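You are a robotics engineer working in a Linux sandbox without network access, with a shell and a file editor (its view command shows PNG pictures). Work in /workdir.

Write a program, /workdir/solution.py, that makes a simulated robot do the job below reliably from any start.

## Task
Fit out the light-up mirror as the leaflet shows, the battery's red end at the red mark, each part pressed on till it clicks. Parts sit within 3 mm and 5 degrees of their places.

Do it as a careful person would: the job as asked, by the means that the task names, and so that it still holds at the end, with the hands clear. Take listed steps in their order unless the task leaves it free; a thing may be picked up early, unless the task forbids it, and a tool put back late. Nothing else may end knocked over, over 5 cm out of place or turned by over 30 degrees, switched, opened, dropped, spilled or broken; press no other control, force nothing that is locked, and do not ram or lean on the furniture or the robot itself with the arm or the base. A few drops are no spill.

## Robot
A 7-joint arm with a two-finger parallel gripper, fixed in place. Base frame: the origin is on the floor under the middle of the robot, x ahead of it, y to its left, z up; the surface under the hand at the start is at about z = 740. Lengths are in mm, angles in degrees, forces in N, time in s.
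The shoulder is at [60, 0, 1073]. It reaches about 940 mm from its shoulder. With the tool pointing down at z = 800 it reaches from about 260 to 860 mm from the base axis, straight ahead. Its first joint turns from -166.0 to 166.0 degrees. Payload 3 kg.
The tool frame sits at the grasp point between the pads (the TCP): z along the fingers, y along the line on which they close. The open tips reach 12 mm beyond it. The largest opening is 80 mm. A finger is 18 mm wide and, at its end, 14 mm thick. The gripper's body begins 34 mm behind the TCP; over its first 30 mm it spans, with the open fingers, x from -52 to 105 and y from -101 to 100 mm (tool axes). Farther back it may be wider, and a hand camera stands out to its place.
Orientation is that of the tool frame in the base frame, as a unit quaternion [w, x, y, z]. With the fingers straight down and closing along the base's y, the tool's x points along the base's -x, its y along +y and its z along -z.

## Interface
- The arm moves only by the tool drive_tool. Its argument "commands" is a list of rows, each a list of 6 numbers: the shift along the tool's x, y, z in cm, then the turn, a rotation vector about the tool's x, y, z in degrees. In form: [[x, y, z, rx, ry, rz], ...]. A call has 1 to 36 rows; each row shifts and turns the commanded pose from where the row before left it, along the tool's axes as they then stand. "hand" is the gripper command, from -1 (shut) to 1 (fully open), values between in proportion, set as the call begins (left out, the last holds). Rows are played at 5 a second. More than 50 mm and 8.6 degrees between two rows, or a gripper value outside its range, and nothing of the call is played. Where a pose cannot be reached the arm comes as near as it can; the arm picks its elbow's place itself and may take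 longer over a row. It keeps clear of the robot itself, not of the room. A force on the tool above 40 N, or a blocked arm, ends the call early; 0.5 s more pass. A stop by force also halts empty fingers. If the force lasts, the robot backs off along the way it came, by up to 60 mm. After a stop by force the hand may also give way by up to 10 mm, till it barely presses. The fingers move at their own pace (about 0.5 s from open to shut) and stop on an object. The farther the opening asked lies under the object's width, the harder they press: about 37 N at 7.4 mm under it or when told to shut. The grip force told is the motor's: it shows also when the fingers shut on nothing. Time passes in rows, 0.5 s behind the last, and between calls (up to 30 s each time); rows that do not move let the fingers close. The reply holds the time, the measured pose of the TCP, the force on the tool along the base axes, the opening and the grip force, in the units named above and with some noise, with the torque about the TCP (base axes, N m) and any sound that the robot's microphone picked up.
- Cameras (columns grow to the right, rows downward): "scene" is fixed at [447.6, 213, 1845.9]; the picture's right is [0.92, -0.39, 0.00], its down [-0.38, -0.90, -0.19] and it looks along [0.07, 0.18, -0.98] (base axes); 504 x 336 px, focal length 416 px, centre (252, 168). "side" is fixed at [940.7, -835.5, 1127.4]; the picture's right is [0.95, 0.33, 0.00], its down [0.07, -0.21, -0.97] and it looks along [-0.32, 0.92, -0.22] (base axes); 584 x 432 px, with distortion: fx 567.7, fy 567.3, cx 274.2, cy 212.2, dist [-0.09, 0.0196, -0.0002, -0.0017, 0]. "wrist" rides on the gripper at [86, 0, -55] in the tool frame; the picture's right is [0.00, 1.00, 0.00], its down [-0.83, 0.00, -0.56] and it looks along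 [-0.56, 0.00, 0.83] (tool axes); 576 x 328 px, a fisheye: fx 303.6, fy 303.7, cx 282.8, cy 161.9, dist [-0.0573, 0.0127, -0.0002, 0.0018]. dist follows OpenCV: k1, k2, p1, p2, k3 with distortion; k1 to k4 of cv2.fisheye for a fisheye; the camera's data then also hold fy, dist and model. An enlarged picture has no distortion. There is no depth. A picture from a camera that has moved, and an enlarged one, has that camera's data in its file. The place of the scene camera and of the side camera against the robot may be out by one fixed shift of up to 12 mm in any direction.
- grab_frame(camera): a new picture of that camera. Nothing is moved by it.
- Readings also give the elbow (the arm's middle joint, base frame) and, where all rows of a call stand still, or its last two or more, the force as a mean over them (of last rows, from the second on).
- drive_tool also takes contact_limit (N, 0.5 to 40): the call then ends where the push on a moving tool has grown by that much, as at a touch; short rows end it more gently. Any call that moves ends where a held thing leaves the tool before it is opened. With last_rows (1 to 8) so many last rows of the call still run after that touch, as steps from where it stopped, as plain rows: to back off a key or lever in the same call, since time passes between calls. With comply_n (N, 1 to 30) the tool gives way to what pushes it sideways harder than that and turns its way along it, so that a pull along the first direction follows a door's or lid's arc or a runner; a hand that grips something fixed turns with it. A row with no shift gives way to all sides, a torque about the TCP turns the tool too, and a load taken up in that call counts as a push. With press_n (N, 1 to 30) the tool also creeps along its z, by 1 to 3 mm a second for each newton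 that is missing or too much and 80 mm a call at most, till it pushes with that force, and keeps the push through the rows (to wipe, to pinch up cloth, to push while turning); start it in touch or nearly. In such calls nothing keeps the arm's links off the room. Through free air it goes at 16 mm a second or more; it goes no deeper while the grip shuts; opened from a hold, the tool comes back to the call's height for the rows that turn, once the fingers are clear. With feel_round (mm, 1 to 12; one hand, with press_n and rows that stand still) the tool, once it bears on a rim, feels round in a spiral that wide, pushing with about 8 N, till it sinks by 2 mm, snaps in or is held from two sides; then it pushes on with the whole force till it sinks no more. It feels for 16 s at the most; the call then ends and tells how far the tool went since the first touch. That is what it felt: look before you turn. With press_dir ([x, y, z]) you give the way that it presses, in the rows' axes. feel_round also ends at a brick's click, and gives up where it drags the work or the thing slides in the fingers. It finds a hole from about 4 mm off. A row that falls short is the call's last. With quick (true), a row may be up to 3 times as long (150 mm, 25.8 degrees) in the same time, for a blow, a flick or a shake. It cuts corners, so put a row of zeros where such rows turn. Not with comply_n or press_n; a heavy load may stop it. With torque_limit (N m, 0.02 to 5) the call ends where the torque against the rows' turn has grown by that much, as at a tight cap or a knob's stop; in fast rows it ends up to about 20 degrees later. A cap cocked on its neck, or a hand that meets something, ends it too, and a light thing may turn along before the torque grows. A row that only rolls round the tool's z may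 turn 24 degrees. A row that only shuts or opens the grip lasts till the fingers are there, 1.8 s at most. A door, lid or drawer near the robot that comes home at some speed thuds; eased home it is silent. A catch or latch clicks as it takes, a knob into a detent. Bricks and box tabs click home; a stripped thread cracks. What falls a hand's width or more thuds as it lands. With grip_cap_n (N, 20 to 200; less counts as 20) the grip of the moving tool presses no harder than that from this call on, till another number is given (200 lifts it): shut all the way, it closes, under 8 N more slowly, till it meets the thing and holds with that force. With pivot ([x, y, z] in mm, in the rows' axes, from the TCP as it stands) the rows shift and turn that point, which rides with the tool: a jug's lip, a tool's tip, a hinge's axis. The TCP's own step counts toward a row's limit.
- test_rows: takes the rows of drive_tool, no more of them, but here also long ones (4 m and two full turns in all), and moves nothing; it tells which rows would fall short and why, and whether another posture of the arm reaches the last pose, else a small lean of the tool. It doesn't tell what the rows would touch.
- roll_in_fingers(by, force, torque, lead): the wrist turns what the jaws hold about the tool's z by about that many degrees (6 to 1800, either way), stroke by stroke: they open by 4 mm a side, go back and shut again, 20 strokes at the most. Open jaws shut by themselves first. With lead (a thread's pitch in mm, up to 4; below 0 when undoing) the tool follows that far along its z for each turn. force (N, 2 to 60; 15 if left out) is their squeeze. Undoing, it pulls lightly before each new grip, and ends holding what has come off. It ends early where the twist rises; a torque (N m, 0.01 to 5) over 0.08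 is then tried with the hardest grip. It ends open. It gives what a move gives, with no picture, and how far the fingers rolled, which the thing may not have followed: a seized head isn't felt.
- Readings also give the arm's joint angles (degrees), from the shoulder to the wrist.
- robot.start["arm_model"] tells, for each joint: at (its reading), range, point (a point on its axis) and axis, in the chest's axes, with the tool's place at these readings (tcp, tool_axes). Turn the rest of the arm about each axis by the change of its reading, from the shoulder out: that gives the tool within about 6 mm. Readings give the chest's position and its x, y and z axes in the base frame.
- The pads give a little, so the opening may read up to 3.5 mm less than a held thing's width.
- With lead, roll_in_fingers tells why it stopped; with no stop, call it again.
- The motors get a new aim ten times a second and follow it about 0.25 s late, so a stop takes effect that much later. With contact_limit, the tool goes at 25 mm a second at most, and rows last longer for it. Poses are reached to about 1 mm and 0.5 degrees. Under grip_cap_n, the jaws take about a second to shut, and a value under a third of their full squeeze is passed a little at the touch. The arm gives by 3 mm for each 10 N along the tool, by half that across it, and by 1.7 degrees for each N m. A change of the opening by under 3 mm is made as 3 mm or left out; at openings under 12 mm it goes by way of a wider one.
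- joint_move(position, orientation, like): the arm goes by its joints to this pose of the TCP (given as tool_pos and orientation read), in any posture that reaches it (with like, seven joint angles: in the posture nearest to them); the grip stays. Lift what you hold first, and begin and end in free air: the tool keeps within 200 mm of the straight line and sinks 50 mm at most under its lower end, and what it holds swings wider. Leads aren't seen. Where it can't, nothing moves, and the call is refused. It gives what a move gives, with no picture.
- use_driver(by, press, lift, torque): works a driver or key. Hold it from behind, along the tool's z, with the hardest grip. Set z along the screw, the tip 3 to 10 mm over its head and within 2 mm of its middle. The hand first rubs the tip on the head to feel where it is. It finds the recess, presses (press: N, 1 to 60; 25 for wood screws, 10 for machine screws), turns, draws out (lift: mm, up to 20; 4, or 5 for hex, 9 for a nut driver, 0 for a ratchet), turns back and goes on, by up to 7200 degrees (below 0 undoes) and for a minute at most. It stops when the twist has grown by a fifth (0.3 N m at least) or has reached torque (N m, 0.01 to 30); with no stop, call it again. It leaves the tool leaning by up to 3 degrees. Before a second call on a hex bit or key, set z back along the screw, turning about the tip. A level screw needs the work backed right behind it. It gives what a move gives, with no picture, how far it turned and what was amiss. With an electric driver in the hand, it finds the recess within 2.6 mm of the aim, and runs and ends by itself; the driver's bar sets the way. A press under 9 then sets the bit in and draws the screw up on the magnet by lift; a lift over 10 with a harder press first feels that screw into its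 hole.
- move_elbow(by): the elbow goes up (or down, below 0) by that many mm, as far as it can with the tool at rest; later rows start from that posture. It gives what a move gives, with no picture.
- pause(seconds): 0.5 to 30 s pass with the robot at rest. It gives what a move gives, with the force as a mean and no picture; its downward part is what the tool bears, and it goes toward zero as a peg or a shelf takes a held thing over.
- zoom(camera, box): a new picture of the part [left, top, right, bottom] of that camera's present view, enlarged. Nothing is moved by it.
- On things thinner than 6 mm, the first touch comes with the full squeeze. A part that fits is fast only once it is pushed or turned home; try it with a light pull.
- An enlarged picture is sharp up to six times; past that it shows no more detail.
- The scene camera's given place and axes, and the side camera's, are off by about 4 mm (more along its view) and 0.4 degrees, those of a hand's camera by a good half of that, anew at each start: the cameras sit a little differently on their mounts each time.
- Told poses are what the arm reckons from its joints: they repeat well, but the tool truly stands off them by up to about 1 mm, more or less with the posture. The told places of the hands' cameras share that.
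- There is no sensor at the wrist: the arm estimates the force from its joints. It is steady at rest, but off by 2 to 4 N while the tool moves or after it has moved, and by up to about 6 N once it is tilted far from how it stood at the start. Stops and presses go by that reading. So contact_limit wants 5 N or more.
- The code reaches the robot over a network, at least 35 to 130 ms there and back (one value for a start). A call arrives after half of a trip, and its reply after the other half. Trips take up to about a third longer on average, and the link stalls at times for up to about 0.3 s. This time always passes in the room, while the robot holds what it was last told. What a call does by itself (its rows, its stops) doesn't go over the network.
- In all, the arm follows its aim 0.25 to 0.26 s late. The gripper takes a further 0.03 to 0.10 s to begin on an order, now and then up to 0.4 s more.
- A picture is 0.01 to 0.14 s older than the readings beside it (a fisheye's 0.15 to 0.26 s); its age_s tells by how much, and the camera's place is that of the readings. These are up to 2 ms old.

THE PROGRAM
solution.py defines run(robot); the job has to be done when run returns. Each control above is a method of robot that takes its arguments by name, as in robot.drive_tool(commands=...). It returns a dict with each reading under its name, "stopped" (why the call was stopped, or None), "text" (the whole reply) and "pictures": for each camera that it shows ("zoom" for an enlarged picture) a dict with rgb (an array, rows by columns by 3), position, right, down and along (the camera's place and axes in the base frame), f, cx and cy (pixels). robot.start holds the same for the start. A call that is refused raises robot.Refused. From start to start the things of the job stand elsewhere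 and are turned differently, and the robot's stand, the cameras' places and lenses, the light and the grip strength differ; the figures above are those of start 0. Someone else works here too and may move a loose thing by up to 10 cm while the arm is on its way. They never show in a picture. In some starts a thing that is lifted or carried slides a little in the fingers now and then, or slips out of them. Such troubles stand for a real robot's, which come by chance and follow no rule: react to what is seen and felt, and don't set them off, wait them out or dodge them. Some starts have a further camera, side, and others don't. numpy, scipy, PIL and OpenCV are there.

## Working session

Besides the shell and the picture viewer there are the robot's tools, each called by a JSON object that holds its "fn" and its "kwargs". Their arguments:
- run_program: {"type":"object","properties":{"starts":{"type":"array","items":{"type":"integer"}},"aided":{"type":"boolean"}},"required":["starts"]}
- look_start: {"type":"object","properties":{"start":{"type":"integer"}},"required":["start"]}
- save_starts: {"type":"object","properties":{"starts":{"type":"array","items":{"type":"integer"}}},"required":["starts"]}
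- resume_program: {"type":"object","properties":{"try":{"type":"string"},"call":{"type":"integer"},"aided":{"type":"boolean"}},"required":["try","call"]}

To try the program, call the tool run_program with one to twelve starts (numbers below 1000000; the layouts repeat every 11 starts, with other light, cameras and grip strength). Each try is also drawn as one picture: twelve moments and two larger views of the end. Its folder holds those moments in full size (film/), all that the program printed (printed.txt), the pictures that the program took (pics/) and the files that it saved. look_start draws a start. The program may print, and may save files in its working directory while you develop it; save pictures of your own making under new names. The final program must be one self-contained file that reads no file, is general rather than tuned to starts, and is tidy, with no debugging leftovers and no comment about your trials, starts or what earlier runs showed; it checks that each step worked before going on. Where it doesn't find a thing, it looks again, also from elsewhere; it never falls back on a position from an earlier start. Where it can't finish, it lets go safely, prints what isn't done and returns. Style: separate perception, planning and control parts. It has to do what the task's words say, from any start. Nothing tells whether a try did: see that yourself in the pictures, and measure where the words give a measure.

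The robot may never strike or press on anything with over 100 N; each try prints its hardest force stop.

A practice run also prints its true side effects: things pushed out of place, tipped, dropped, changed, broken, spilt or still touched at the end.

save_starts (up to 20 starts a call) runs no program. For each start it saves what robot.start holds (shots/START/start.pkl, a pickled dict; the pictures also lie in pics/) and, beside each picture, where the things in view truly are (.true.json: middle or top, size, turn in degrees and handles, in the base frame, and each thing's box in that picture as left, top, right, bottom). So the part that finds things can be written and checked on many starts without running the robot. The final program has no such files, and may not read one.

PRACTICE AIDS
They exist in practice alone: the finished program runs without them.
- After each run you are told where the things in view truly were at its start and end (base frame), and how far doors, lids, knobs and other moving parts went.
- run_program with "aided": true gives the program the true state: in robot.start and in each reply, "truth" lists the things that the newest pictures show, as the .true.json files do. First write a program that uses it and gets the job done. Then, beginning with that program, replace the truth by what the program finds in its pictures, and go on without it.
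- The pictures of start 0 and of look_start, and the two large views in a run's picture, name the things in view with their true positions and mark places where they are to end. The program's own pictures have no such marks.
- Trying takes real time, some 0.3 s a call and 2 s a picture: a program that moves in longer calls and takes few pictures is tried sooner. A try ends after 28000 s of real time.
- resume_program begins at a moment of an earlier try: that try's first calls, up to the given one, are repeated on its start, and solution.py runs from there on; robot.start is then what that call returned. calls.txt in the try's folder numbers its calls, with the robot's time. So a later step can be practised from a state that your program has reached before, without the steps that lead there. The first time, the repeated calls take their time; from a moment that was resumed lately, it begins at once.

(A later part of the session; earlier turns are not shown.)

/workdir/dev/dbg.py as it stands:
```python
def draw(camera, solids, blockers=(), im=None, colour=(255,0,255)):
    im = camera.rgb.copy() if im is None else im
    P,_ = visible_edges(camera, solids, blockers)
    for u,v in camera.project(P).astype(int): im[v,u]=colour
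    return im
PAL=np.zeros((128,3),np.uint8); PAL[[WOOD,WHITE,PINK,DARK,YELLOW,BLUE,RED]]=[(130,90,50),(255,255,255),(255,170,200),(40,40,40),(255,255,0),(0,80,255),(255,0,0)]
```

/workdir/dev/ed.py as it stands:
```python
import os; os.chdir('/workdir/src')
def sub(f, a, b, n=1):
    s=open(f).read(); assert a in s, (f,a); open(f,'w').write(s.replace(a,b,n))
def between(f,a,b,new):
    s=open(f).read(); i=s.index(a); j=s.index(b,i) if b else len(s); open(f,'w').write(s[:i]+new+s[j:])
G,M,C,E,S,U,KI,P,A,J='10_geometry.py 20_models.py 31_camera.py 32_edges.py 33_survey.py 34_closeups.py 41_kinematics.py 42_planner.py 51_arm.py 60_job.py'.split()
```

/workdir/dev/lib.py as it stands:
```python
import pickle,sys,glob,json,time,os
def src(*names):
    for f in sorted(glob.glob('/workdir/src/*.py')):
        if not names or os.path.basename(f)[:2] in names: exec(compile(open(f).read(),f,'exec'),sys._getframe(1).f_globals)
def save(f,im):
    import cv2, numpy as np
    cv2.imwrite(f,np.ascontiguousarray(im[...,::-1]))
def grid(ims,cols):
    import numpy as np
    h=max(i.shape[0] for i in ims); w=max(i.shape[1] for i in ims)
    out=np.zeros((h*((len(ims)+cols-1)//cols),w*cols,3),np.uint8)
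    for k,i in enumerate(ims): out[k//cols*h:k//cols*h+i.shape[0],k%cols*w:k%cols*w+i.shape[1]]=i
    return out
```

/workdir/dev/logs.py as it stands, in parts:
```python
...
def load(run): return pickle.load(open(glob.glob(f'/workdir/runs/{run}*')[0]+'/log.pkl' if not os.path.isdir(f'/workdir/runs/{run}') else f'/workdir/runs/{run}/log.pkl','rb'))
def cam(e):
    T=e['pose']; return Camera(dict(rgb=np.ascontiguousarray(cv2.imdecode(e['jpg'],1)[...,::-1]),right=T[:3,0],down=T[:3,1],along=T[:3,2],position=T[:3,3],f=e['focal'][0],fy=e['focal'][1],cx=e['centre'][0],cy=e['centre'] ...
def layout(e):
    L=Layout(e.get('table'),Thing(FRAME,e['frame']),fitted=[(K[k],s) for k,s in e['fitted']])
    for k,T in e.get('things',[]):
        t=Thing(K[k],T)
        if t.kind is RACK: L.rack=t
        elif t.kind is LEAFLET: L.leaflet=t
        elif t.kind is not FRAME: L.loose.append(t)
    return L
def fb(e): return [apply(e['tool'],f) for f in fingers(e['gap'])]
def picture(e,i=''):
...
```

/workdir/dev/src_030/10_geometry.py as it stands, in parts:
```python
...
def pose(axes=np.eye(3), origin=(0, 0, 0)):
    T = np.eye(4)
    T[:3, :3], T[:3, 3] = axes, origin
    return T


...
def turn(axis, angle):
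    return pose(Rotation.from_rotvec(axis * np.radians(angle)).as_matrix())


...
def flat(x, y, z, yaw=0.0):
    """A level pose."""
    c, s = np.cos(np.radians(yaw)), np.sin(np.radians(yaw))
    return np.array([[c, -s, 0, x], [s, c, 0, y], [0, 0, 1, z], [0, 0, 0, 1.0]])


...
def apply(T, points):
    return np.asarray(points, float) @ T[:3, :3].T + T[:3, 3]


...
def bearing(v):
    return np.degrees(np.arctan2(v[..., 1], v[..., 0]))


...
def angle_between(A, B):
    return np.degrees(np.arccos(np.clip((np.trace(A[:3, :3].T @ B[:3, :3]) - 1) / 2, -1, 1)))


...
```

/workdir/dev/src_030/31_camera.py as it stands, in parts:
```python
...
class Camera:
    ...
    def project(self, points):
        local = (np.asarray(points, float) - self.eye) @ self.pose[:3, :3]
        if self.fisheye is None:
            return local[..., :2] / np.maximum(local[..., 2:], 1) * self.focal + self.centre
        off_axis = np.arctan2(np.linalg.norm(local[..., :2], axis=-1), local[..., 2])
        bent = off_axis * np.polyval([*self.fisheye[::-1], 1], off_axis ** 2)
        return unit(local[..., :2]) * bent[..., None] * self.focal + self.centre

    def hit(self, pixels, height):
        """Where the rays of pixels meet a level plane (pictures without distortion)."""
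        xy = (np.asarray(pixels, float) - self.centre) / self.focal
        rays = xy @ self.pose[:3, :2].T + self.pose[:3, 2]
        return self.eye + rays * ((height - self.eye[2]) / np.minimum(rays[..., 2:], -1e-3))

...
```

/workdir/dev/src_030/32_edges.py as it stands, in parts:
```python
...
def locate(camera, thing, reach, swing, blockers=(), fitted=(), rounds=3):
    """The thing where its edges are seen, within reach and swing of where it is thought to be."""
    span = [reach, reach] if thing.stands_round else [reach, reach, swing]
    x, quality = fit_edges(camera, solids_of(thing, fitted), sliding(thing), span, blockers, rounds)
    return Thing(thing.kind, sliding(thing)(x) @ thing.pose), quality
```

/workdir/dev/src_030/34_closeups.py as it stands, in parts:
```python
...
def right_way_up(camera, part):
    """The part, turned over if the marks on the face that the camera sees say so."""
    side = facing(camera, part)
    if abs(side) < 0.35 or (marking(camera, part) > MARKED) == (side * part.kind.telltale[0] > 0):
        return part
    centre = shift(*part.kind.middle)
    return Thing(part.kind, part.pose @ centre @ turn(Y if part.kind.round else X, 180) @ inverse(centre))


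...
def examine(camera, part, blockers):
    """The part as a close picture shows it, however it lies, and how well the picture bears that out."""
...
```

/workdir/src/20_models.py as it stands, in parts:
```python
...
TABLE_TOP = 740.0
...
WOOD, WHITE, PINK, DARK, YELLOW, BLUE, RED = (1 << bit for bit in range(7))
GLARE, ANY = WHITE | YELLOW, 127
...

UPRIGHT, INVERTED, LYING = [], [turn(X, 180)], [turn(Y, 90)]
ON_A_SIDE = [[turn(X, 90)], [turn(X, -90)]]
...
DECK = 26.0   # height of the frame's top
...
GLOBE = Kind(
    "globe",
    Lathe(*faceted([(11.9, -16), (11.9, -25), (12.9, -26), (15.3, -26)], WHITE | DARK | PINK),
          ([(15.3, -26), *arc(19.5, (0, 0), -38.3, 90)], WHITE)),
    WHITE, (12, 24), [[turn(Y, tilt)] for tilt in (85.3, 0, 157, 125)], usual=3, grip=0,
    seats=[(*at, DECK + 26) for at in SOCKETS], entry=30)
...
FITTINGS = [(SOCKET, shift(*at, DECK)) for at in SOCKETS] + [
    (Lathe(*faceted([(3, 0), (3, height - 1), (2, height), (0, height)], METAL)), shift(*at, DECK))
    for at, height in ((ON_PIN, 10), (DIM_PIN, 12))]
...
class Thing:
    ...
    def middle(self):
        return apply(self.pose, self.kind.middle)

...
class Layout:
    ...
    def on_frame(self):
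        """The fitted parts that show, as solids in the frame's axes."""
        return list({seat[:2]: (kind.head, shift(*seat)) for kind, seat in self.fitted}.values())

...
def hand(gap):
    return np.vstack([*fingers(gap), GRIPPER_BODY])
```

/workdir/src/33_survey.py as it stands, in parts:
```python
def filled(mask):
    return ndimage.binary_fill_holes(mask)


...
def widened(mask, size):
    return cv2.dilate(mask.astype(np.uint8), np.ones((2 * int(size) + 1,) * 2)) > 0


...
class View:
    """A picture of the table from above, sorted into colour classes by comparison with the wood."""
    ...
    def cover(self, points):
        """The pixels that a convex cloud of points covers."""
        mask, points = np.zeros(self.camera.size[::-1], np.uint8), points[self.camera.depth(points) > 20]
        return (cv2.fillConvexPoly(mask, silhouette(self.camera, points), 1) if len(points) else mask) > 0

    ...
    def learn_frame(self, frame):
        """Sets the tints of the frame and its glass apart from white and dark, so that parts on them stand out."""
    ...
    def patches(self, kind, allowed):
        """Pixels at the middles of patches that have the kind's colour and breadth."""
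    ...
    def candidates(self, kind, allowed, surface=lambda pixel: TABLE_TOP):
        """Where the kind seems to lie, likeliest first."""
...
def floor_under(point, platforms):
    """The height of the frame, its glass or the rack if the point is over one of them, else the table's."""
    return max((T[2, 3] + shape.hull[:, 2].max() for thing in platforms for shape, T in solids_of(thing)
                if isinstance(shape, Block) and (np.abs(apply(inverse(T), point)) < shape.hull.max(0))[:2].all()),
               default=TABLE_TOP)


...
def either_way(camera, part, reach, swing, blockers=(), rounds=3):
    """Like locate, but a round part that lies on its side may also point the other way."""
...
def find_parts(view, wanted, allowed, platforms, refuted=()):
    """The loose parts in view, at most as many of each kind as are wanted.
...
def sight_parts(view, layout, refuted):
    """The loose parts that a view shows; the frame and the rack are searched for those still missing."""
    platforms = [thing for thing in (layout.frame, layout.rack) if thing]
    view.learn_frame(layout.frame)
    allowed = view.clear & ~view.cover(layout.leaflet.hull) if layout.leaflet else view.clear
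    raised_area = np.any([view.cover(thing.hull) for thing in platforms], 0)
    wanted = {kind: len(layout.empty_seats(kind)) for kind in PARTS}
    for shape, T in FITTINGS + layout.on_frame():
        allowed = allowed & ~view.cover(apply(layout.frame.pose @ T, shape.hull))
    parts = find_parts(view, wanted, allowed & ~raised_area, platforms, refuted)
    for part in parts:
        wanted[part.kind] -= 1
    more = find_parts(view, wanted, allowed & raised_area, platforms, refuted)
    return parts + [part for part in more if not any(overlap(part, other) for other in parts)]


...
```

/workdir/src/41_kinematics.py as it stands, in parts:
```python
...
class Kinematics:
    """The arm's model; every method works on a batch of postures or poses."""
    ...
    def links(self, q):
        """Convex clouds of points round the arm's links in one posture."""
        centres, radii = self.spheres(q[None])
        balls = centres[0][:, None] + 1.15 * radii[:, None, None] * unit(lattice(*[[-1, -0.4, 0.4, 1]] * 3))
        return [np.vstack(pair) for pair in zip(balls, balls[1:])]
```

View /workdir/m1.png

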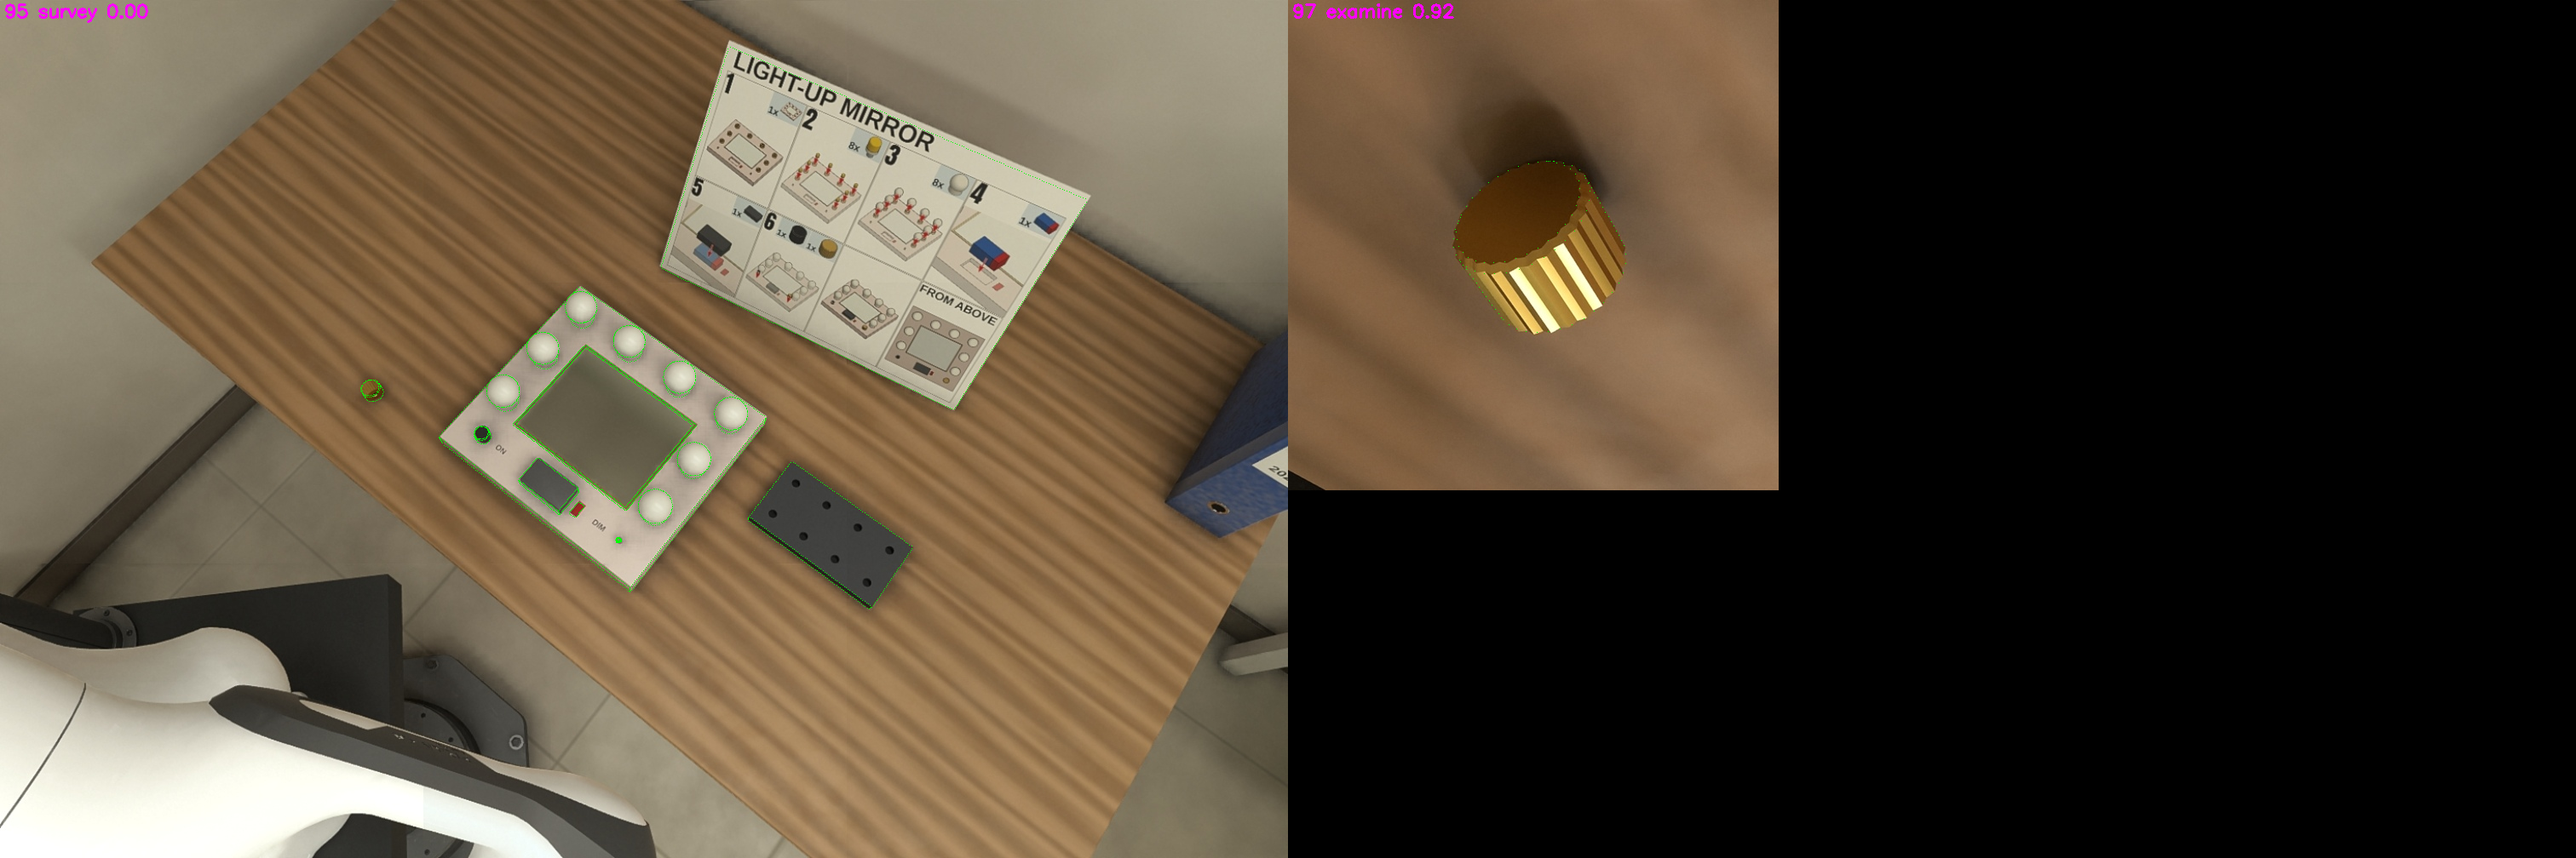

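```bash
cd /workdir/dev && python - <<'E'
from ed import *
sub(U,"turn(Y if part.kind.round else X, 180)","turn(X, 180)")
E
for s in 316 320; do grep -n -B14 -A22 'SWEEP' ../runs/034_start$s/printed.txt | cut -c1-170 | head -70; echo ======; done
```

```text
230-  #85 examine globe 0 [252.4, 841.6] moved [-1.1, -0.3, 0.0] 0 q0.93
231-t1398 pick globe [252.0, 842.0] pitch 30 gap 52 cost 5.6 -> [-52.0, 700.0]
232-   gap 37.5 42.4
233-  ELBOW 110 rose 103 tool [-0.4, -0.2, 0.1] [48.0, 78.0, 70.0, 78.0, -42.0, 67.0, -84.0] [77.0, 51.0, 22.0, 80.0, 14.0, 59.0, -111.0] 
234-  #86 examine globe 0 [-49.8, 700.4] moved [0.0, -0.3, 0.0] 0 q1.00
235-t1434 pick globe [-50.0, 700.0] pitch -54 gap 52 cost 2.0 -> (116, -46, 52.0)
236-   gap 37.5 41.5
237-  #87 frame [-0.6, 1.1, 0.1] [0.0, 0.0, -0.1] q0.93
238-  #88 held [-0.3, -0.1, -0.4] [0.0, -0.2, 0.0] q0.94
239-     {'contact_limit': 8} [0.5, -0.1, 34.1] F [0.9, -1.4, 2.3] gap 37.5  
240-     {'contact_limit': 7} [-0.3, 0.2, 1.2] F [-1.0, -2.4, 0.5] gap 37.5  stop
241-     {'contact_limit': 31.0} [-0.1, 0.1, -0.1] F [-2.2, -1.0, 2.2] gap 37.5 snap stop
242-  #89 survey True [0, 0, 1, 1, 1, 1] odd [] [396.0, 466.3, 753.0]
243-  #90 survey True [0, 0, 1, 1, 1, 1] odd [] [396.0, 466.3, 753.0]
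244:  SWEEP 1477.4
245-globe: no way to take it was found
246-  #91 examine globe 0 [418.8, 386.5] moved [1.7, -5.0, 0.0] 10 q0.43
247-globe: the part is not where it was seen
248-  #92 examine globe 3 [341.1, 552.8] moved [-13.7, 14.2, 2.1] 82 q0.32
249-globe: the part is not where it was seen
250-  #93 examine globe 3 [113.5, 647.4] moved [-0.8, -0.6, 2.1] 39 q0.89
251-t1554 pick globe [113.0, 647.0] pitch -1 gap 52 cost 5.4 -> [-51.0, 700.0]
252-  INJECT noroute
253-  UNTWIST 1564.3 [61.3, 19.9, 28.0, 94.7, -9.9, 67.8, -87.2] [112.0, 647.5, 1069.2] -> [61.0, -15.0, 28.0, 110.0, 0.0, 85.0, -87.0]
254-      1566.0 [59.2, -15.5, 29.8, 110.5, 0.6, 84.7, -87.6] [53.7, 479.7, 1223.8] None
255-  UNTWIST 1566.0 [59.2, -15.5, 29.8, 110.5, 0.6, 84.7, -87.6] [53.7, 479.7, 1223.8] -> [89.0, -15.0, 0.0, 115.0, 0.0, 80.0, -45.0]
256-      1567.7 [90.5, -14.9, -1.0, 114.9, -0.4, 80.2, -44.7] [65.6, 478.3, 1207.3] None
257-   gap 37.0 41.7
258-  #94 examine globe 0 [-50.4, 700.6] moved [0.7, 1.9, 0.0] 1 q1.00
259-t1600 pick globe [-50.0, 701.0] pitch -54 gap 52 cost 1.9 -> (116, 100, 52.0)
260-   gap 37.2 42.1
261-  #95 frame [-0.3, 1.4, 0.3] [0.0, 0.0, -0.1] q0.96
262-  #96 held [-0.4, 0.1, -0.3] [0.0, 0.5, 0.0] q0.97
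263-     {'contact_limit': 8} [-0.4, 0.4, 33.6] F [-0.7, -0.1, 0.6] gap 37.2  
264-     {'contact_limit': 7} [0.3, -0.0, 1.6] F [-1.1, 1.3, 1.7] gap 37.2  stop
265-     {'contact_limit': 31.0} [0.1, 0.3, 0.3] F [-0.1, 0.0, 4.3] gap 37.5 snap stop
266-  #97 examine battery 0 [582.1, 149.6] moved [0.9, 0.4, 0.0] 0 q0.99
======
227-     {'contact_limit': 31.0} [1.1, 0.2, -4.6] F [-0.2, -1.1, 4.4] gap 37.5 snap stop
228-  #82 examine globe 0 [169.2, 660.8] moved [-1.7, -0.0, 0.0] 0 q0.96
229-t1447 pick globe [169.0, 661.0] pitch -0 gap 52 cost 2.9 -> [147.0, 652.0]
230-   gap 37.2 40.2
231-  #83 examine globe 0 [149.9, 649.9] moved [0.4, -0.2, 0.0] 0 q1.00
232-t1478 pick globe [150.0, 650.0] pitch -54 gap 52 cost 1.8 -> (39, 100, 52.0)
233-   gap 37.5 40.1
234-  #84 frame [0.8, 0.9, -0.2] [0.0, 0.0, -0.1] q0.87
235-  #85 held [-0.1, -0.2, -0.1] [0.0, -0.1, 0.0] q0.96
236-     {'contact_limit': 8} [-0.4, -0.5, 34.0] F [0.5, -3.1, 1.6] gap 37.5  
237-     {'contact_limit': 7} [0.8, 0.3, 2.2] F [-0.6, -2.7, 1.8] gap 37.5  stop
238-     {'contact_limit': 31.0} [2.0, -0.0, -5.5] F [-0.1, -1.7, 4.1] gap 37.5 snap stop
239-  #86 survey True [0, 0, 1, 1, 1, 1] odd [] [483.6, 350.9, 753.0]
240-  #87 survey True [0, 0, 1, 1, 1, 1] odd [] [483.6, 350.9, 753.0]
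241:  SWEEP 1535.8
242-  #88 examine globe 0 [454.4, 291.5] moved [-14.0, -5.3, 0.0] 5 q0.20
243-globe: the part is not where it was seen
244-  #89 examine globe 0 [543.4, 358.5] moved [7.4, 17.1, 0.0] 122 q0.28
245-globe: the part is not where it was seen
246-  #90 examine globe 1 [374.6, 415.2] moved [-1.9, 2.8, 4.5] 90 q0.67
247-t1621 pick globe [375.0, 415.0] pitch -15 gap 52 cost 1.0 -> (116, 100, 52.0)
248-   gap 37.2 39.9
249-  #91 frame [-1.8, -0.2, 0.1] [0.0, 0.0, -0.1] q0.95
250-  #92 held [0.1, -0.1, -0.0] [0.0, -0.1, -0.0] q0.92
251-     {'contact_limit': 8} [0.3, 0.4, 34.1] F [2.1, -1.7, 1.0] gap 37.2  
252-     {'contact_limit': 7} [-0.4, 0.2, 1.0] F [2.1, -3.0, 2.2] gap 37.2  stop
253-     {'contact_limit': 31.0} [-1.7, -0.0, -4.2] F [4.4, -1.3, 0.8] gap 36.3 snap stop
254-  #93 examine battery 0 [767.6, 315.4] moved [-0.5, 0.1, 0.0] 0 q0.92
255-t1670 pick battery [768.0, 315.0] pitch -0 gap 67 cost 1.4 -> (0, -100, 17.0)
256-   gap 53.3 39.9
257-  #94 frame [0.7, 1.2, -0.0] [0.0, 0.0, -0.1] q0.97
258-  #95 held [1.0, -0.2, -4.8] [-0.0, -0.1, 0.0] q0.90
259-  #96 frame [0.8, 1.2, 0.2] [0.0, 0.0, -0.1] q0.97
260-  #97 held [-1.0, 0.1, -0.1] [-0.0, -1.1, 0.0] q0.95
261-     {'contact_limit': 8} [-0.2, -1.0, 13.0] F [2.7, -3.5, -0.8] gap 53.0  
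262-     {'contact_limit': 7} [0.2, -0.0, 6.2] F [0.0, -2.4, 3.3] gap 53.0  stop
263-     {'contact_limit': 14.7} [-0.2, 0.0, -0.3] F [0.9, -3.1, 12.8] gap 53.0 snap 
--
268-  INJECT drop cover [511.0, 280.0, 844.0]
269-cover: the part slipped out
270-  #99 survey True [0, 0, 0, 1, 1, 1] odd [] [483.6, 350.9, 753.0]
271-  #100 frame [-0.3, -1.1, 0.1] [0.0, 0.0, -0.1] q0.86
272-  #101 sits [-3.4, -4.8, -4.0] q0.52
273-  #102 examine cover 0 [511.2, 280.6] moved [-0.2, -1.0, 0.0] 1 q0.46
274-cover: the part is not where it was seen
275-  #103 survey True [0, 0, 0, 1, 1, 1] odd [] [483.6, 350.9, 753.0]
276-  #104 examine cover 0 [511.0, 280.6] moved [-0.2, -1.0, 0.0] 1 q0.46
277-cover: the part is not where it was seen
278-  #105 survey True [0, 0, 0, 1, 1, 1] odd [('cover', 1)] [483.6, 350.9, 753.0]
279-     marking 0.041 facing 0.82
280-  #106 examine cover 3 [523.4, 267.9] moved [-0.3, 8.8, -8.6] 90 q0.35
281-cover: the part is not where it was seen
282:  SWEEP 1805.3
283-  #107 examine cover 0 [511.4, 280.9] moved [-0.6, 0.4, 0.0] 0 q0.66
284-t1831 pick cover [511.0, 281.0] pitch -0 gap 67 cost 5.7 -> (0, -100, 26.0)
285-   gap 60.5 40.0
286-  #108 frame [-0.6, -1.0, 0.4] [0.0, 0.0, -0.1] q0.90
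287-  #109 held [-1.2, -0.2, -0.9] [-0.0, -1.2, 0.0] q0.94
288-     {'contact_limit': 8} [-0.1, 0.1, 18.1] F [2.0, -3.9, 1.6] gap 60.5  
289-     {'contact_limit': 7} [-0.1, -0.3, 1.4] F [1.8, -2.8, 5.6] gap 60.5  
290-     {'contact_limit': 28.4} [-0.0, 0.4, 0.1] F [1.3, -2.7, 2.0] gap 60.5 snap stop
291-  #110 examine button 0 [799.6, -16.3] moved [-0.4, 0.5, 0.0] 0 q0.88
292-t1870 pick button [800.0, -16.0] pitch -0 gap 31 cost 0.3 -> (-105, -100, 26.0)
293-   gap 16.7 39.8
294-     {'hand': -0.5} [799.3, -15.5, 842.6] F [1.5, -2.2, 2.8] gap 21.7 thud 
295-  INJECT drop button [799.0, -16.0, 843.0]
296-button: the part slipped out
297-  #111 survey True [0, 0, 0, 0, 1, 1] odd [] [483.6, 350.9, 753.0]
298-  #112 frame [-0.2, -0.6, 0.1] [0.0, 0.0, -0.0] q0.90
299-  #113 sits [-2.8, -0.0, 19.6] q0.09
======
```

```bash
cd /workdir/dev && grep -n INJECT ../runs/034_start316/printed.txt ../runs/034_start320/printed.txt | cut -c1-120; python - <<'E'
from logs import *
a=picture(load('034_start316')[89],89); b=picture(load('034_start320')[86],86)
save('/workdir/m1.png',cv2.resize(grid([a,b],2),None,fx=0.65,fy=0.65,interpolation=cv2.INTER_AREA))
E
```

```text
../runs/034_start316/printed.txt:16:  INJECT drop lamp [661.0, 43.0, 822.0]
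../runs/034_start316/printed.txt:36:  INJECT noroute
../runs/034_start316/printed.txt:45:  INJECT frame [49.4, -49.6, -0.0] 0
../runs/034_start316/printed.txt:89:  INJECT frame [49.4, -49.6, -0.0] -12
../runs/034_start316/printed.txt:185:  INJECT noroute
../runs/034_start316/printed.txt:191:  INJECT frame [-8.5, 8.5, 0.0] 3
../runs/034_start316/printed.txt:200:  INJECT noroute
../runs/034_start316/printed.txt:216:  INJECT drop globe [419.0, 425.0, 858.0]
../runs/034_start316/printed.txt:252:  INJECT noroute
../runs/034_start320/printed.txt:13:  INJECT drop lamp [197.0, 516.0, 807.0]
../runs/034_start320/printed.txt:22:  INJECT frame [-11.1, -22.4, -0.0] -12
../runs/034_start320/printed.txt:25:  INJECT noroute
../runs/034_start320/printed.txt:73:  INJECT drop lamp [721.0, 62.0, 822.0]
../runs/034_start320/printed.txt:151:  INJECT drop globe [366.0, 402.0, 856.0]
../runs/034_start320/printed.txt:167:  INJECT noroute
../runs/034_start320/printed.txt:178:  INJECT drop globe [502.0, 468.0, 856.0]
../runs/034_start320/printed.txt:268:  INJECT drop cover [511.0, 280.0, 844.0]
../runs/034_start320/printed.txt:295:  INJECT drop button [799.0, -16.0, 843.0]
```

View /workdir/m1.png

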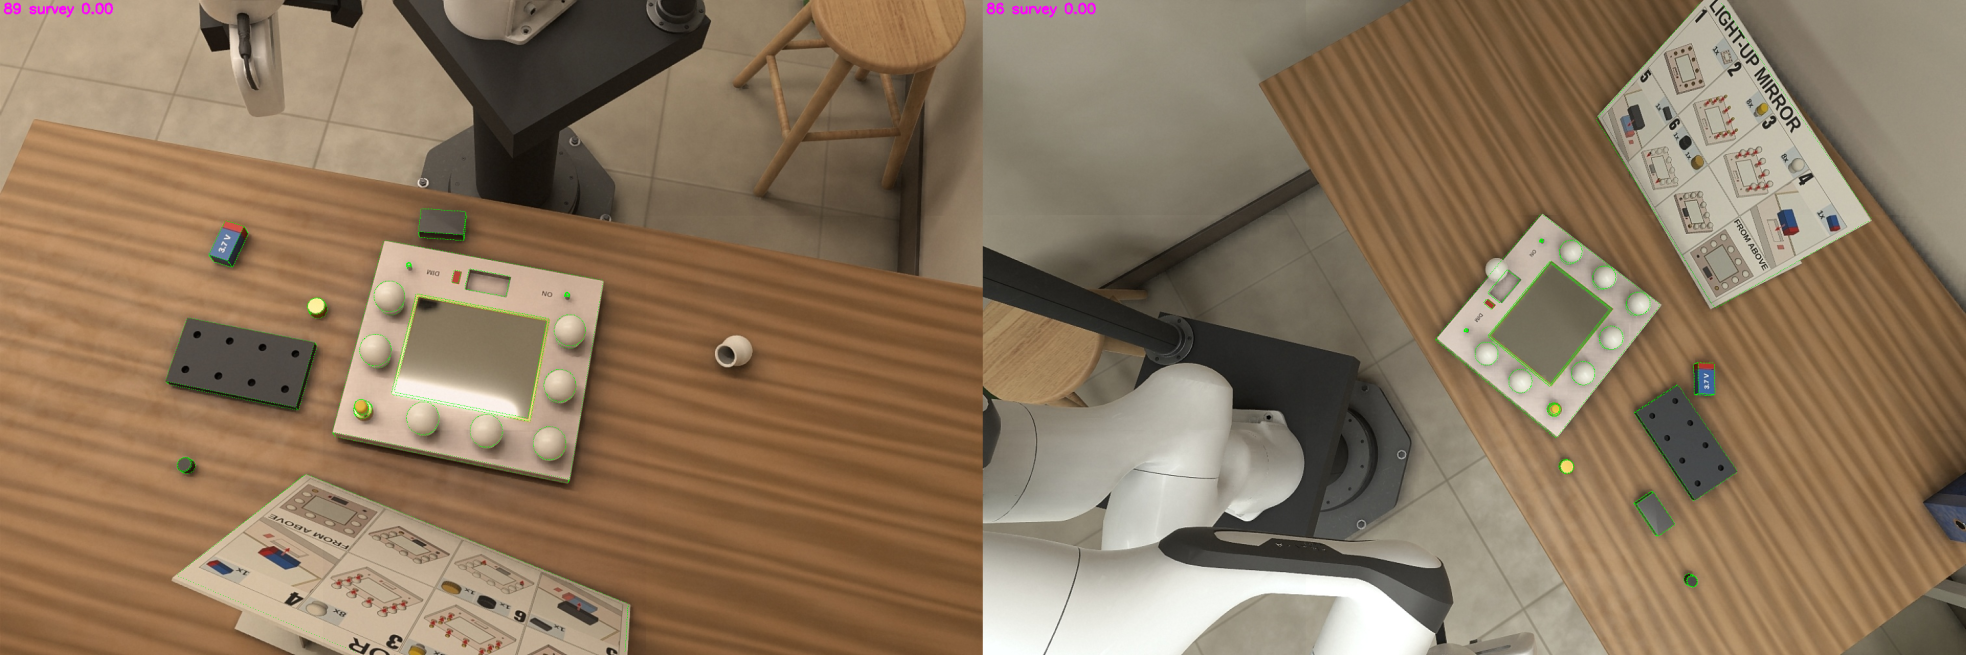

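```bash
cd /workdir/dev && cat t35.py; cat > t49.py <<'E'
from logs import *
for run,i in (('034_start316',89),('034_start316',90),('034_start320',86)):
    e=load(run)[i]; L=layout(e); v=View(cam(e),L.table); v.learn_frame(L.frame)
    for usual in (3,4):
        GLOBE.usual=usual
        pl=[L.frame,L.rack]
        allowed=v.clear&~v.cover(L.leaflet.hull)
        for shape, T in FITTINGS + L.on_frame(): allowed = allowed & ~v.cover(apply(L.frame.pose @ T, shape.hull))
        out=[]
        for lk,r in v.candidates(GLOBE,allowed,lambda px: floor_under(v.camera.hit(px, TABLE_TOP + DECK + 10), pl))[:5]:
            p,q=either_way(v.camera,r,3,12,rounds=2); out.append((r.rest,p.middle.round().tolist(),round(lk,2),round(q,2),round(lk+.7*q+.2*(p.rest==0),2)))
        print(run,i,usual,*out,sep='\n   ')
E
python t49.py
```

```text
from logs import *
# re-read the first calibrated survey of each logged run; compare with what was read then
for d in sorted(glob.glob(f'/workdir/runs/{sys.argv[1]}*')):
    g=load(d.split('/')[-1]); e=[e for e in g if e['tag']=='survey'][1]; L=layout(e); old=list(L.loose); c=cam(e); t=time.time()
    read_layout(View(c,L.table),L,[])
    far=[(p.kind.name,p.middle.round().tolist()) for p in L.loose if min(np.linalg.norm(p.middle-o.middle) for o in old if o.kind is p.kind)>6]
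    print(d[-12:],[sum(p.kind is k for p in L.loose) for k in PARTS],[(p.kind.name,p.rest) for p in L.loose if p.rest],far,'%.1fs'%(time.time()-t),flush=True)
034_start316
   89
   3
   (0, [758.0, 623.0, 758.0], np.float64(0.64), np.float64(0.17), np.float64(0.96))
   (2, [758.0, 624.0, 761.0], np.float64(0.6), np.float64(0.25), np.float64(0.77))
   (1, [756.0, 624.0, 763.0], np.float64(0.58), np.float64(0.16), np.float64(0.69))
034_start316
   89
   4
   (0, [758.0, 623.0, 758.0], np.float64(0.64), np.float64(0.17), np.float64(0.96))
   (3, [776.0, 597.0, 760.0], np.float64(0.62), np.float64(0.25), np.float64(0.8))
   (2, [758.0, 624.0, 761.0], np.float64(0.6), np.float64(0.25), np.float64(0.77))
   (1, [756.0, 624.0, 763.0], np.float64(0.58), np.float64(0.16), np.float64(0.69))
034_start316
   90
   3
   (2, [426.0, 491.0, 789.0], np.float64(0.68), np.float64(0.15), np.float64(0.79))
   (0, [427.0, 512.0, 785.0], np.float64(0.68), np.float64(0.21), np.float64(1.03))
   (0, [760.0, 621.0, 758.0], np.float64(0.64), np.float64(0.16), np.float64(0.96))
   (2, [756.0, 626.0, 761.0], np.float64(0.61), np.float64(0.25), np.float64(0.78))
   (1, [756.0, 624.0, 763.0], np.float64(0.59), np.float64(0.18), np.float64(0.71))
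034_start316
   90
   4
   (2, [426.0, 491.0, 789.0], np.float64(0.68), np.float64(0.15), np.float64(0.79))
   (0, [427.0, 512.0, 785.0], np.float64(0.68), np.float64(0.21), np.float64(1.03))
   (3, [434.0, 507.0, 788.0], np.float64(0.67), np.float64(0.13), np.float64(0.76))
   (0, [760.0, 621.0, 758.0], np.float64(0.64), np.float64(0.16), np.float64(0.96))
   (3, [776.0, 598.0, 760.0], np.float64(0.62), np.float64(0.27), np.float64(0.81))
034_start320
   86
   3
   (2, [376.0, 416.0, 787.0], np.float64(0.96), np.float64(0.6), np.float64(1.38))
   (1, [375.0, 415.0, 789.0], np.float64(0.93), np.float64(0.93), np.float64(1.58))
   (0, [375.0, 419.0, 784.0], np.float64(0.87), np.float64(0.73), np.float64(1.58))
034_start320
   86
   4
   (3, [375.0, 419.0, 786.0], np.float64(0.99), np.float64(0.69), np.float64(1.48))
   (2, [376.0, 416.0, 787.0], np.float64(0.96), np.float64(0.6), np.float64(1.38))
   (1, [375.0, 415.0, 789.0], np.float64(0.93), np.float64(0.93), np.float64(1.58))
   (0, [375.0, 419.0, 784.0], np.float64(0.87), np.float64(0.73), np.float64(1.58))
```

```bash
cd /workdir/dev && cat t44.py; cat > t50.py <<'E'
from logs import *
e=load('034_start316')[89]; L=layout(e); v=View(cam(e),L.table); v.learn_frame(L.frame)
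c=v.camera.project(np.array([113.5,647.4,760])).astype(int); r=50
col=np.zeros((128,3),np.uint8)
for k,x in ((WOOD,(120,80,40)),(WHITE,(255,255,255)),(PINK,(255,160,200)),(DARK,(0,0,0)),(YELLOW,(255,255,0)),(BLUE,(0,0,255)),(RED,(255,0,0)),(GLARE,(0,255,255))): col[k]=x
sl=np.s_[c[1]-r:c[1]+r,c[0]-r:c[0]+r]
save('/workdir/m1.png',cv2.resize(np.hstack([v.camera.rgb[sl],col[v.classes[sl]]]),None,fx=5,fy=5,interpolation=cv2.INTER_NEAREST)); print(v.scale)
E
python t50.py
```

```text
from logs import *
COL={WOOD:(150,100,50),WHITE:(255,255,255),PINK:(255,150,200),DARK:(30,30,30),YELLOW:(255,255,0),BLUE:(0,0,255),RED:(255,0,0),GLARE:(200,255,200)}
ims=[]
for a in sys.argv[1:]:
    run,i=a.split(':'); e=load(run)[int(i)]; c=cam(e); L=layout(e); V=View(c,L.table); read_layout(V,L,[])
    print(a,[(p.kind.name,p.rest,apply(inverse(L.frame.pose),p.middle).round().tolist()) for p in L.loose if len(L.loose)<6 or p.floor>745])
    im=np.zeros_like(c.rgb)
    for k,v in COL.items(): im[V.classes==k]=v
    for p in L.loose: draw(c,[p.solid],im=im,colour=(0,255,0))
    u,v=c.project(L.frame.middle).astype(int); r=260
    im=np.pad(im,((r,r),(r,r),(0,0)))[v:v+2*r,u:u+2*r].copy(); cv2.putText(im,a,(5,20),0,.6,(255,0,255),2); ims.append(im)
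save('/workdir/m1.png',grid(ims,min(3,len(ims))))
1.1683460868967321
```

View /workdir/m1.png

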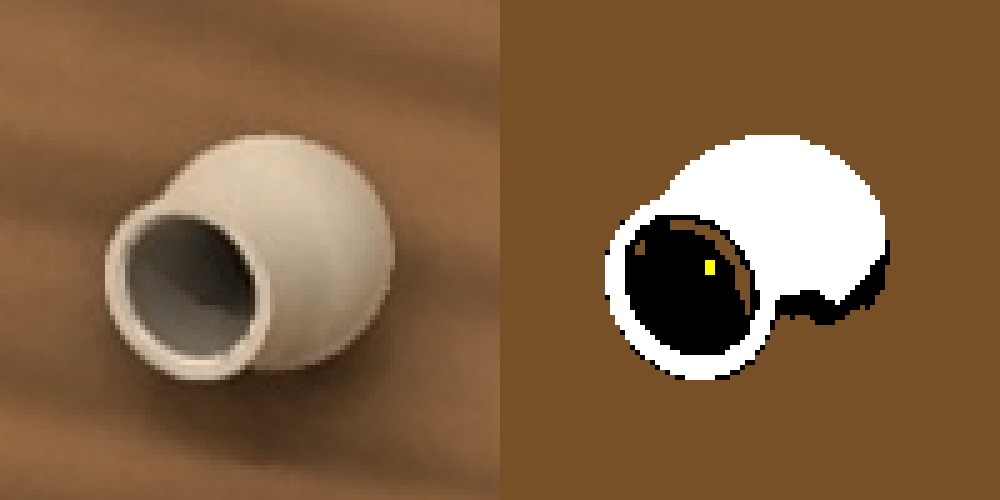

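```bash
cd /workdir/dev && cat >> t50.py <<'E'
print(c, v.clear[c[1],c[0]], v.cover(L.leaflet.hull)[c[1],c[0]])
print(v.patches(GLOBE,v.clear).tolist())
kind=GLOBE
mask = cv2.morphologyEx((v.classes & kind.colour > 0).astype(np.uint8), cv2.MORPH_CLOSE, np.ones((3, 3)))
mask = filled(mask & v.table)&v.clear
coarse = max(1, int(kind.breadth[0] * v.scale / 5))
radius = cv2.distanceTransform(np.pad(mask[::coarse, ::coarse], 1).astype(np.uint8), cv2.DIST_L2, 5)[1:-1,1:-1]*coarse/v.scale
print(coarse, radius[(c[1]-r)//coarse:(c[1]+r)//coarse,(c[0]-r)//coarse:(c[0]+r)//coarse].max())
smooth = cv2.GaussianBlur(radius, (0, 0), kind.breadth[0]*v.scale/coarse)
s=smooth[(c[1]-r)//coarse:(c[1]+r)//coarse,(c[0]-r)//coarse:(c[0]+r)//coarse]; i=np.unravel_index(s.argmax(),s.shape); print(i, radius[(c[1]-r)//coarse+i[0],(c[0]-r)//coarse+i[1]])
E
python t50.py
```

```text
1.1683460868967321
[1129  539] True False
[[598.5, 454.5], [876.5, 506.5], [576.5, 536.5], [860.5, 590.5], [844.5, 680.5]]
2 14.705745576388358
(np.int64(25), np.int64(24)) 11.982750793633148
```

```bash
cd /workdir/dev && cat >> t50.py <<'E'
m0 = cv2.morphologyEx((v.classes & kind.colour > 0).astype(np.uint8), cv2.MORPH_CLOSE, np.ones((3, 3)))
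for row in (m0[sl]*1+mask[sl]*1)[25:78:1,18:82]: print(''.join(' o#'[k] for k in row))
E
python t50.py | tail -54
```

```text
(np.int64(25), np.int64(24)) 11.982750793633148
                                                                
                                                                
                               ###########                      
                            ################                    
                         ######################                 
                       #########################                
                      ############################              
                    ###############################             
                   #################################            
                  ###################################           
                 #####################################          
                #######################################         
                ########################################        
               #########################################        
              ###########################################       
            ##############################################      
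          ################################################      
         #################################################      
        #####ooooooooo#####################################     
       #####ooooooooooooo##################################     
      ####oooooooooooooooo#################################     
     ####ooooooooooooooooooo###############################     
     ####ooooooooooooooooooo###############################     
    ####ooooooooooooooooooooo##############################     
    ###ooooooooooooooooooooooo#############################     
    ###oooooooooooooooooooooooo############################     
   ####oooooooooooooooooooooooo###########################      
   ####ooooooooooooooooooooooooo#########################       
   ####ooooooooooooooooooooooooo########################        
   ####oooooooooooooooooooooooooo#######################        
   ####oooooooooooooooooooooooooo######################         
   ####oooooooooooooooooooooooooo#####################          
   ####oooooooooooooooooooooooooo####################           
   ####ooooooooooooooooooooooooooo########    ######            
    ####oooooooooooooooooooooooooo####         ####             
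    ####oooooooooooooooooooooooooo###            #              
    ####oooooooooooooooooooooooooo###                           
    #####oooooooooooooooooooooooo####                           
     ####oooooooooooooooooooooooo####                           
     #####oooooooooooooooooooooo####                            
      #####ooooooooooooooooooooo####                            
       #####oooooooooooooooooooo####                            
       ######oooooooooooooooooo####                             
        ######oooooooooooooooo#####                             
         #######oooooooooooo######                              
          ########ooooooooo######                               
           ######################                               
             ##################                                 
              ################                                  
                ############                                    
                   ######                                       
                                                                
                                                                
```

```bash
cd /workdir/dev && cp -r ../src src_034 && python - <<'E'
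from ed import *
sub(M,"WHITE, (12, 24), [[turn(Y, tilt)] for tilt in (85.3, 0, 157, 125)], usual=3, grip=0,","WHITE, (10, 24), [[turn(Y, tilt)] for tilt in (85.3, 0, 157, 125)], usual=4, grip=0,")
sub(S,"""        wanted[part.kind] -= 1
    more = find_parts(view, wanted, allowed & raised_area, platforms, refuted)
""","""        wanted[part.kind] -= 1
    more = find_parts(view, wanted, allowed & widened(raised_area, 40 * view.scale), platforms, refuted)
""")
E
cat > t51.py <<'E'
from logs import *
# re-read every calibrated survey of the logged runs; compare with what was read then
def tag(p): return (p.kind.name,p.rest,p.middle.round().astype(int).tolist())
for d in sorted(glob.glob(f'/workdir/runs/{sys.argv[1]}*'))[int(sys.argv[2])::2]:
    g=load(d.split('/')[-1]); n=0
    for i,e in enumerate(g):
        if e['tag']!='survey' or i==0 or e['frame'] is None: continue
        L=layout(e); old=list(L.loose); c=cam(e); K0=Kinematics(pickle.load(open(f'/workdir/shots/{int(d.split("start")[-1])%11}/start.pkl','rb')))
        arm=[*K0.links(e['q_arm']),apply(e['tool'],hand(80))] if i>7 else []
        new=sight_parts(View(c,L.table,arm),L,[]); n+=1
        def only(A,B): return [tag(p) for p in A if not any(o.kind is p.kind and o.rest==p.rest and np.linalg.norm(p.middle-o.middle)<6 for o in B)]
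        if only(new,old) or only(old,new): print(d[-12:],i,'NEW',only(new,old),'GONE',only(old,new),flush=True)
    print(d[-12:],n,'surveys',flush=True)
E
(python t51.py 034 0 > o1.txt 2>&1 & python t51.py 034 1 > o2.txt 2>&1; wait); cat o1.txt o2.txt | cut -c1-260
```

```text
034_start310 6 NEW [('globe', 3, [113, 815, 760])] GONE [('globe', 0, [111, 816, 758])]
034_start310 50 NEW [('globe', 3, [113, 815, 760])] GONE [('globe', 0, [108, 818, 758])]
034_start310 64 NEW [('globe', 3, [113, 815, 760])] GONE [('globe', 0, [108, 818, 758])]
034_start310 9 surveys
034_start312 61 NEW [('button', 1, [733, 364, 749])] GONE [('button', 0, [733, 365, 747])]
034_start312 4 surveys
034_start314 61 NEW [('lamp', 0, [544, 236, 775])] GONE []
034_start314 23 surveys
034_start316 84 NEW [('globe', 3, [114, 649, 760])] GONE []
034_start316 89 NEW [('globe', 3, [114, 649, 760])] GONE []
034_start316 90 NEW [('globe', 3, [114, 649, 760])] GONE []
034_start316 9 surveys
034_start318 6 NEW [('button', 1, [758, 310, 749])] GONE [('button', 0, [759, 310, 747])]
034_start318 12 NEW [('button', 1, [758, 310, 749])] GONE [('button', 0, [759, 310, 747])]
034_start318 91 NEW [('knob', 0, [148, 449, 748])] GONE []
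034_start318 92 NEW [] GONE [('knob', 0, [148, 450, 748])]
034_start318 95 NEW [] GONE [('knob', 0, [148, 450, 748])]
034_start318 6 surveys
034_start320 54 NEW [('globe', 1, [375, 415, 789])] GONE []
034_start320 63 NEW [('globe', 1, [375, 415, 789])] GONE []
034_start320 86 NEW [('globe', 1, [375, 415, 789])] GONE []
034_start320 87 NEW [('globe', 0, [374, 419, 784])] GONE []
034_start320 105 NEW [('cover', 0, [511, 281, 776])] GONE [('cover', 1, [524, 259, 785])]
034_start320 12 surveys
034_start311 5 surveys
034_start313 9 surveys
034_start315 5 surveys
034_start317 13 surveys
034_start319 5 surveys
```

```bash
cd /workdir/dev && grep -nE 'examine globe . \[1[01][0-9]\.[0-9], 81' ../runs/034_start310/printed.txt; (python t51.py 028 0 > o1.txt 2>&1 & python t51.py 028 1 > o2.txt 2>&1; wait); cat o1.txt o2.txt | cut -c1-260
```

```text
198:  #77 examine globe 0 [115.1, 816.2] moved [6.9, -1.9, 0.0] 142 q0.91
028_start200 3 surveys
028_start202 3 surveys
028_start204 12 NEW [('lamp', 0, [790, 12, 748])] GONE [('lamp', 0, [795, 5, 748])]
028_start204 2 surveys
028_start206 2 surveys
028_start208 2 surveys
028_start210 1 surveys
028_start201 2 surveys
028_start203 1 surveys
028_start205 1 surveys
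028_start207 60 NEW [('globe', 2, [707, 231, 761])] GONE [('globe', 0, [475, -232, 784])]
028_start207 62 NEW [('globe', 2, [707, 231, 761])] GONE [('globe', 0, [701, 238, 758])]
028_start207 70 NEW [('globe', 2, [707, 229, 761])] GONE [('globe', 0, [476, -232, 784])]
028_start207 72 NEW [('globe', 2, [707, 229, 761])] GONE []
028_start207 77 NEW [('globe', 2, [707, 229, 761])] GONE []
028_start207 78 NEW [('globe', 2, [707, 229, 761])] GONE []
028_start207 79 NEW [('globe', 2, [707, 229, 761])] GONE []
028_start207 80 NEW [('globe', 2, [707, 229, 761])] GONE []
028_start207 81 NEW [('globe', 2, [707, 229, 761])] GONE [('globe', 0, [472, -172, 784])]
028_start207 83 NEW [('globe', 2, [707, 229, 761])] GONE []
028_start207 84 NEW [('globe', 2, [707, 229, 761])] GONE []
028_start207 87 NEW [('globe', 2, [707, 229, 761])] GONE []
028_start207 88 NEW [('globe', 2, [707, 229, 761])] GONE []
028_start207 90 NEW [('globe', 2, [707, 229, 761])] GONE []
028_start207 91 NEW [('globe', 2, [707, 229, 761])] GONE []
028_start207 94 NEW [('globe', 2, [707, 229, 761])] GONE []
028_start207 95 NEW [('globe', 2, [707, 229, 761])] GONE [('globe', 0, [472, -172, 784])]
028_start207 97 NEW [('globe', 2, [707, 229, 761])] GONE []
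028_start207 98 NEW [('globe', 2, [707, 229, 761])] GONE []
028_start207 20 surveys
028_start209 6 NEW [('lamp', 0, [756, 382, 748])] GONE [('lamp', 0, [751, 389, 748])]
028_start209 1 surveys
```

```bash
cd /workdir/dev && cat > t52.py <<'E'
from logs import *
g=load('034_start310'); e=g[64]; L=layout(e)
p=[p for p in sight_parts(View(cam(e),L.table),L,[]) if p.kind is GLOBE and p.rest==3][0]
e=g[77]; r,q=examine(cam(e),p,fb(e)); print(r.rest,r.middle.round(1),q,angle_between(r.pose,e['found']))
# every globe close-up of some runs, from each wrong way of lying
bad=n=0
for run in ('034_start311','034_start313','028_start203'):
    for i,e in list(enumerate(load(run))):
        if e['tag']=='examine' and e['kind']=='globe' and e['q']>.85 and i%2:
            t=Thing(GLOBE,e['found'])
            if t.rest: continue
            yaw=bearing(t.pose[:3,2])+np.random.uniform(-30,30)
            prior=Thing(GLOBE,flat(*t.middle[:2]+np.random.uniform(-3,3,2),t.floor,yaw)@GLOBE.rests[3])
            r,q=examine(cam(e),prior,fb(e)); n+=1
            if r.rest or angle_between(r.pose,t.pose)>5: bad+=1; print(run,i,r.rest,q,e['q'])
print(bad,n)
E
python t52.py
```

```text
0 [115.1 816.2 758.2] 0.9215418502202642 0.003725307446010976
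034_start311 55 0 0.7611392405063291 0.9937106918238994
1 22
```

```bash
cd /workdir/dev && cat > t53.py <<'E'
from logs import *
e=load('034_start311')[55]; t=Thing(GLOBE,e['found']); c=cam(e)
rng=np.random.default_rng(0)
for k in range(8):
    yaw=bearing(t.pose[:3,2])+rng.uniform(-30,30)
    prior=Thing(GLOBE,flat(*t.middle[:2]+rng.uniform(-3,3,2),t.floor,yaw)@GLOBE.rests[3])
    r,q=examine(c,prior,fb(e)); r2,q2=locate(c,r,3,15,fb(e))
    print(r.rest,round(q,2),round(angle_between(r.pose,t.pose)),(r.middle-t.middle).round(1),'->',round(q2,2),round(angle_between(r2.pose,t.pose)))
E
python t53.py
```

```text
0 0.96 0 [-0. -0.  0.] -> 0.99 0
0 0.96 0 [-0. -0.  0.] -> 0.99 0
0 0.96 0 [-0. -0.  0.] -> 0.99 0
0 0.96 0 [ 0. -0.  0.] -> 0.99 0
0 0.96 0 [-0. -0.  0.] -> 0.99 0
0 0.96 0 [-0. -0.  0.] -> 0.99 0
0 0.96 0 [-0. -0.  0.] -> 0.99 0
0 0.79 5 [-0.1 -0.2  0. ] -> 0.99 0
```

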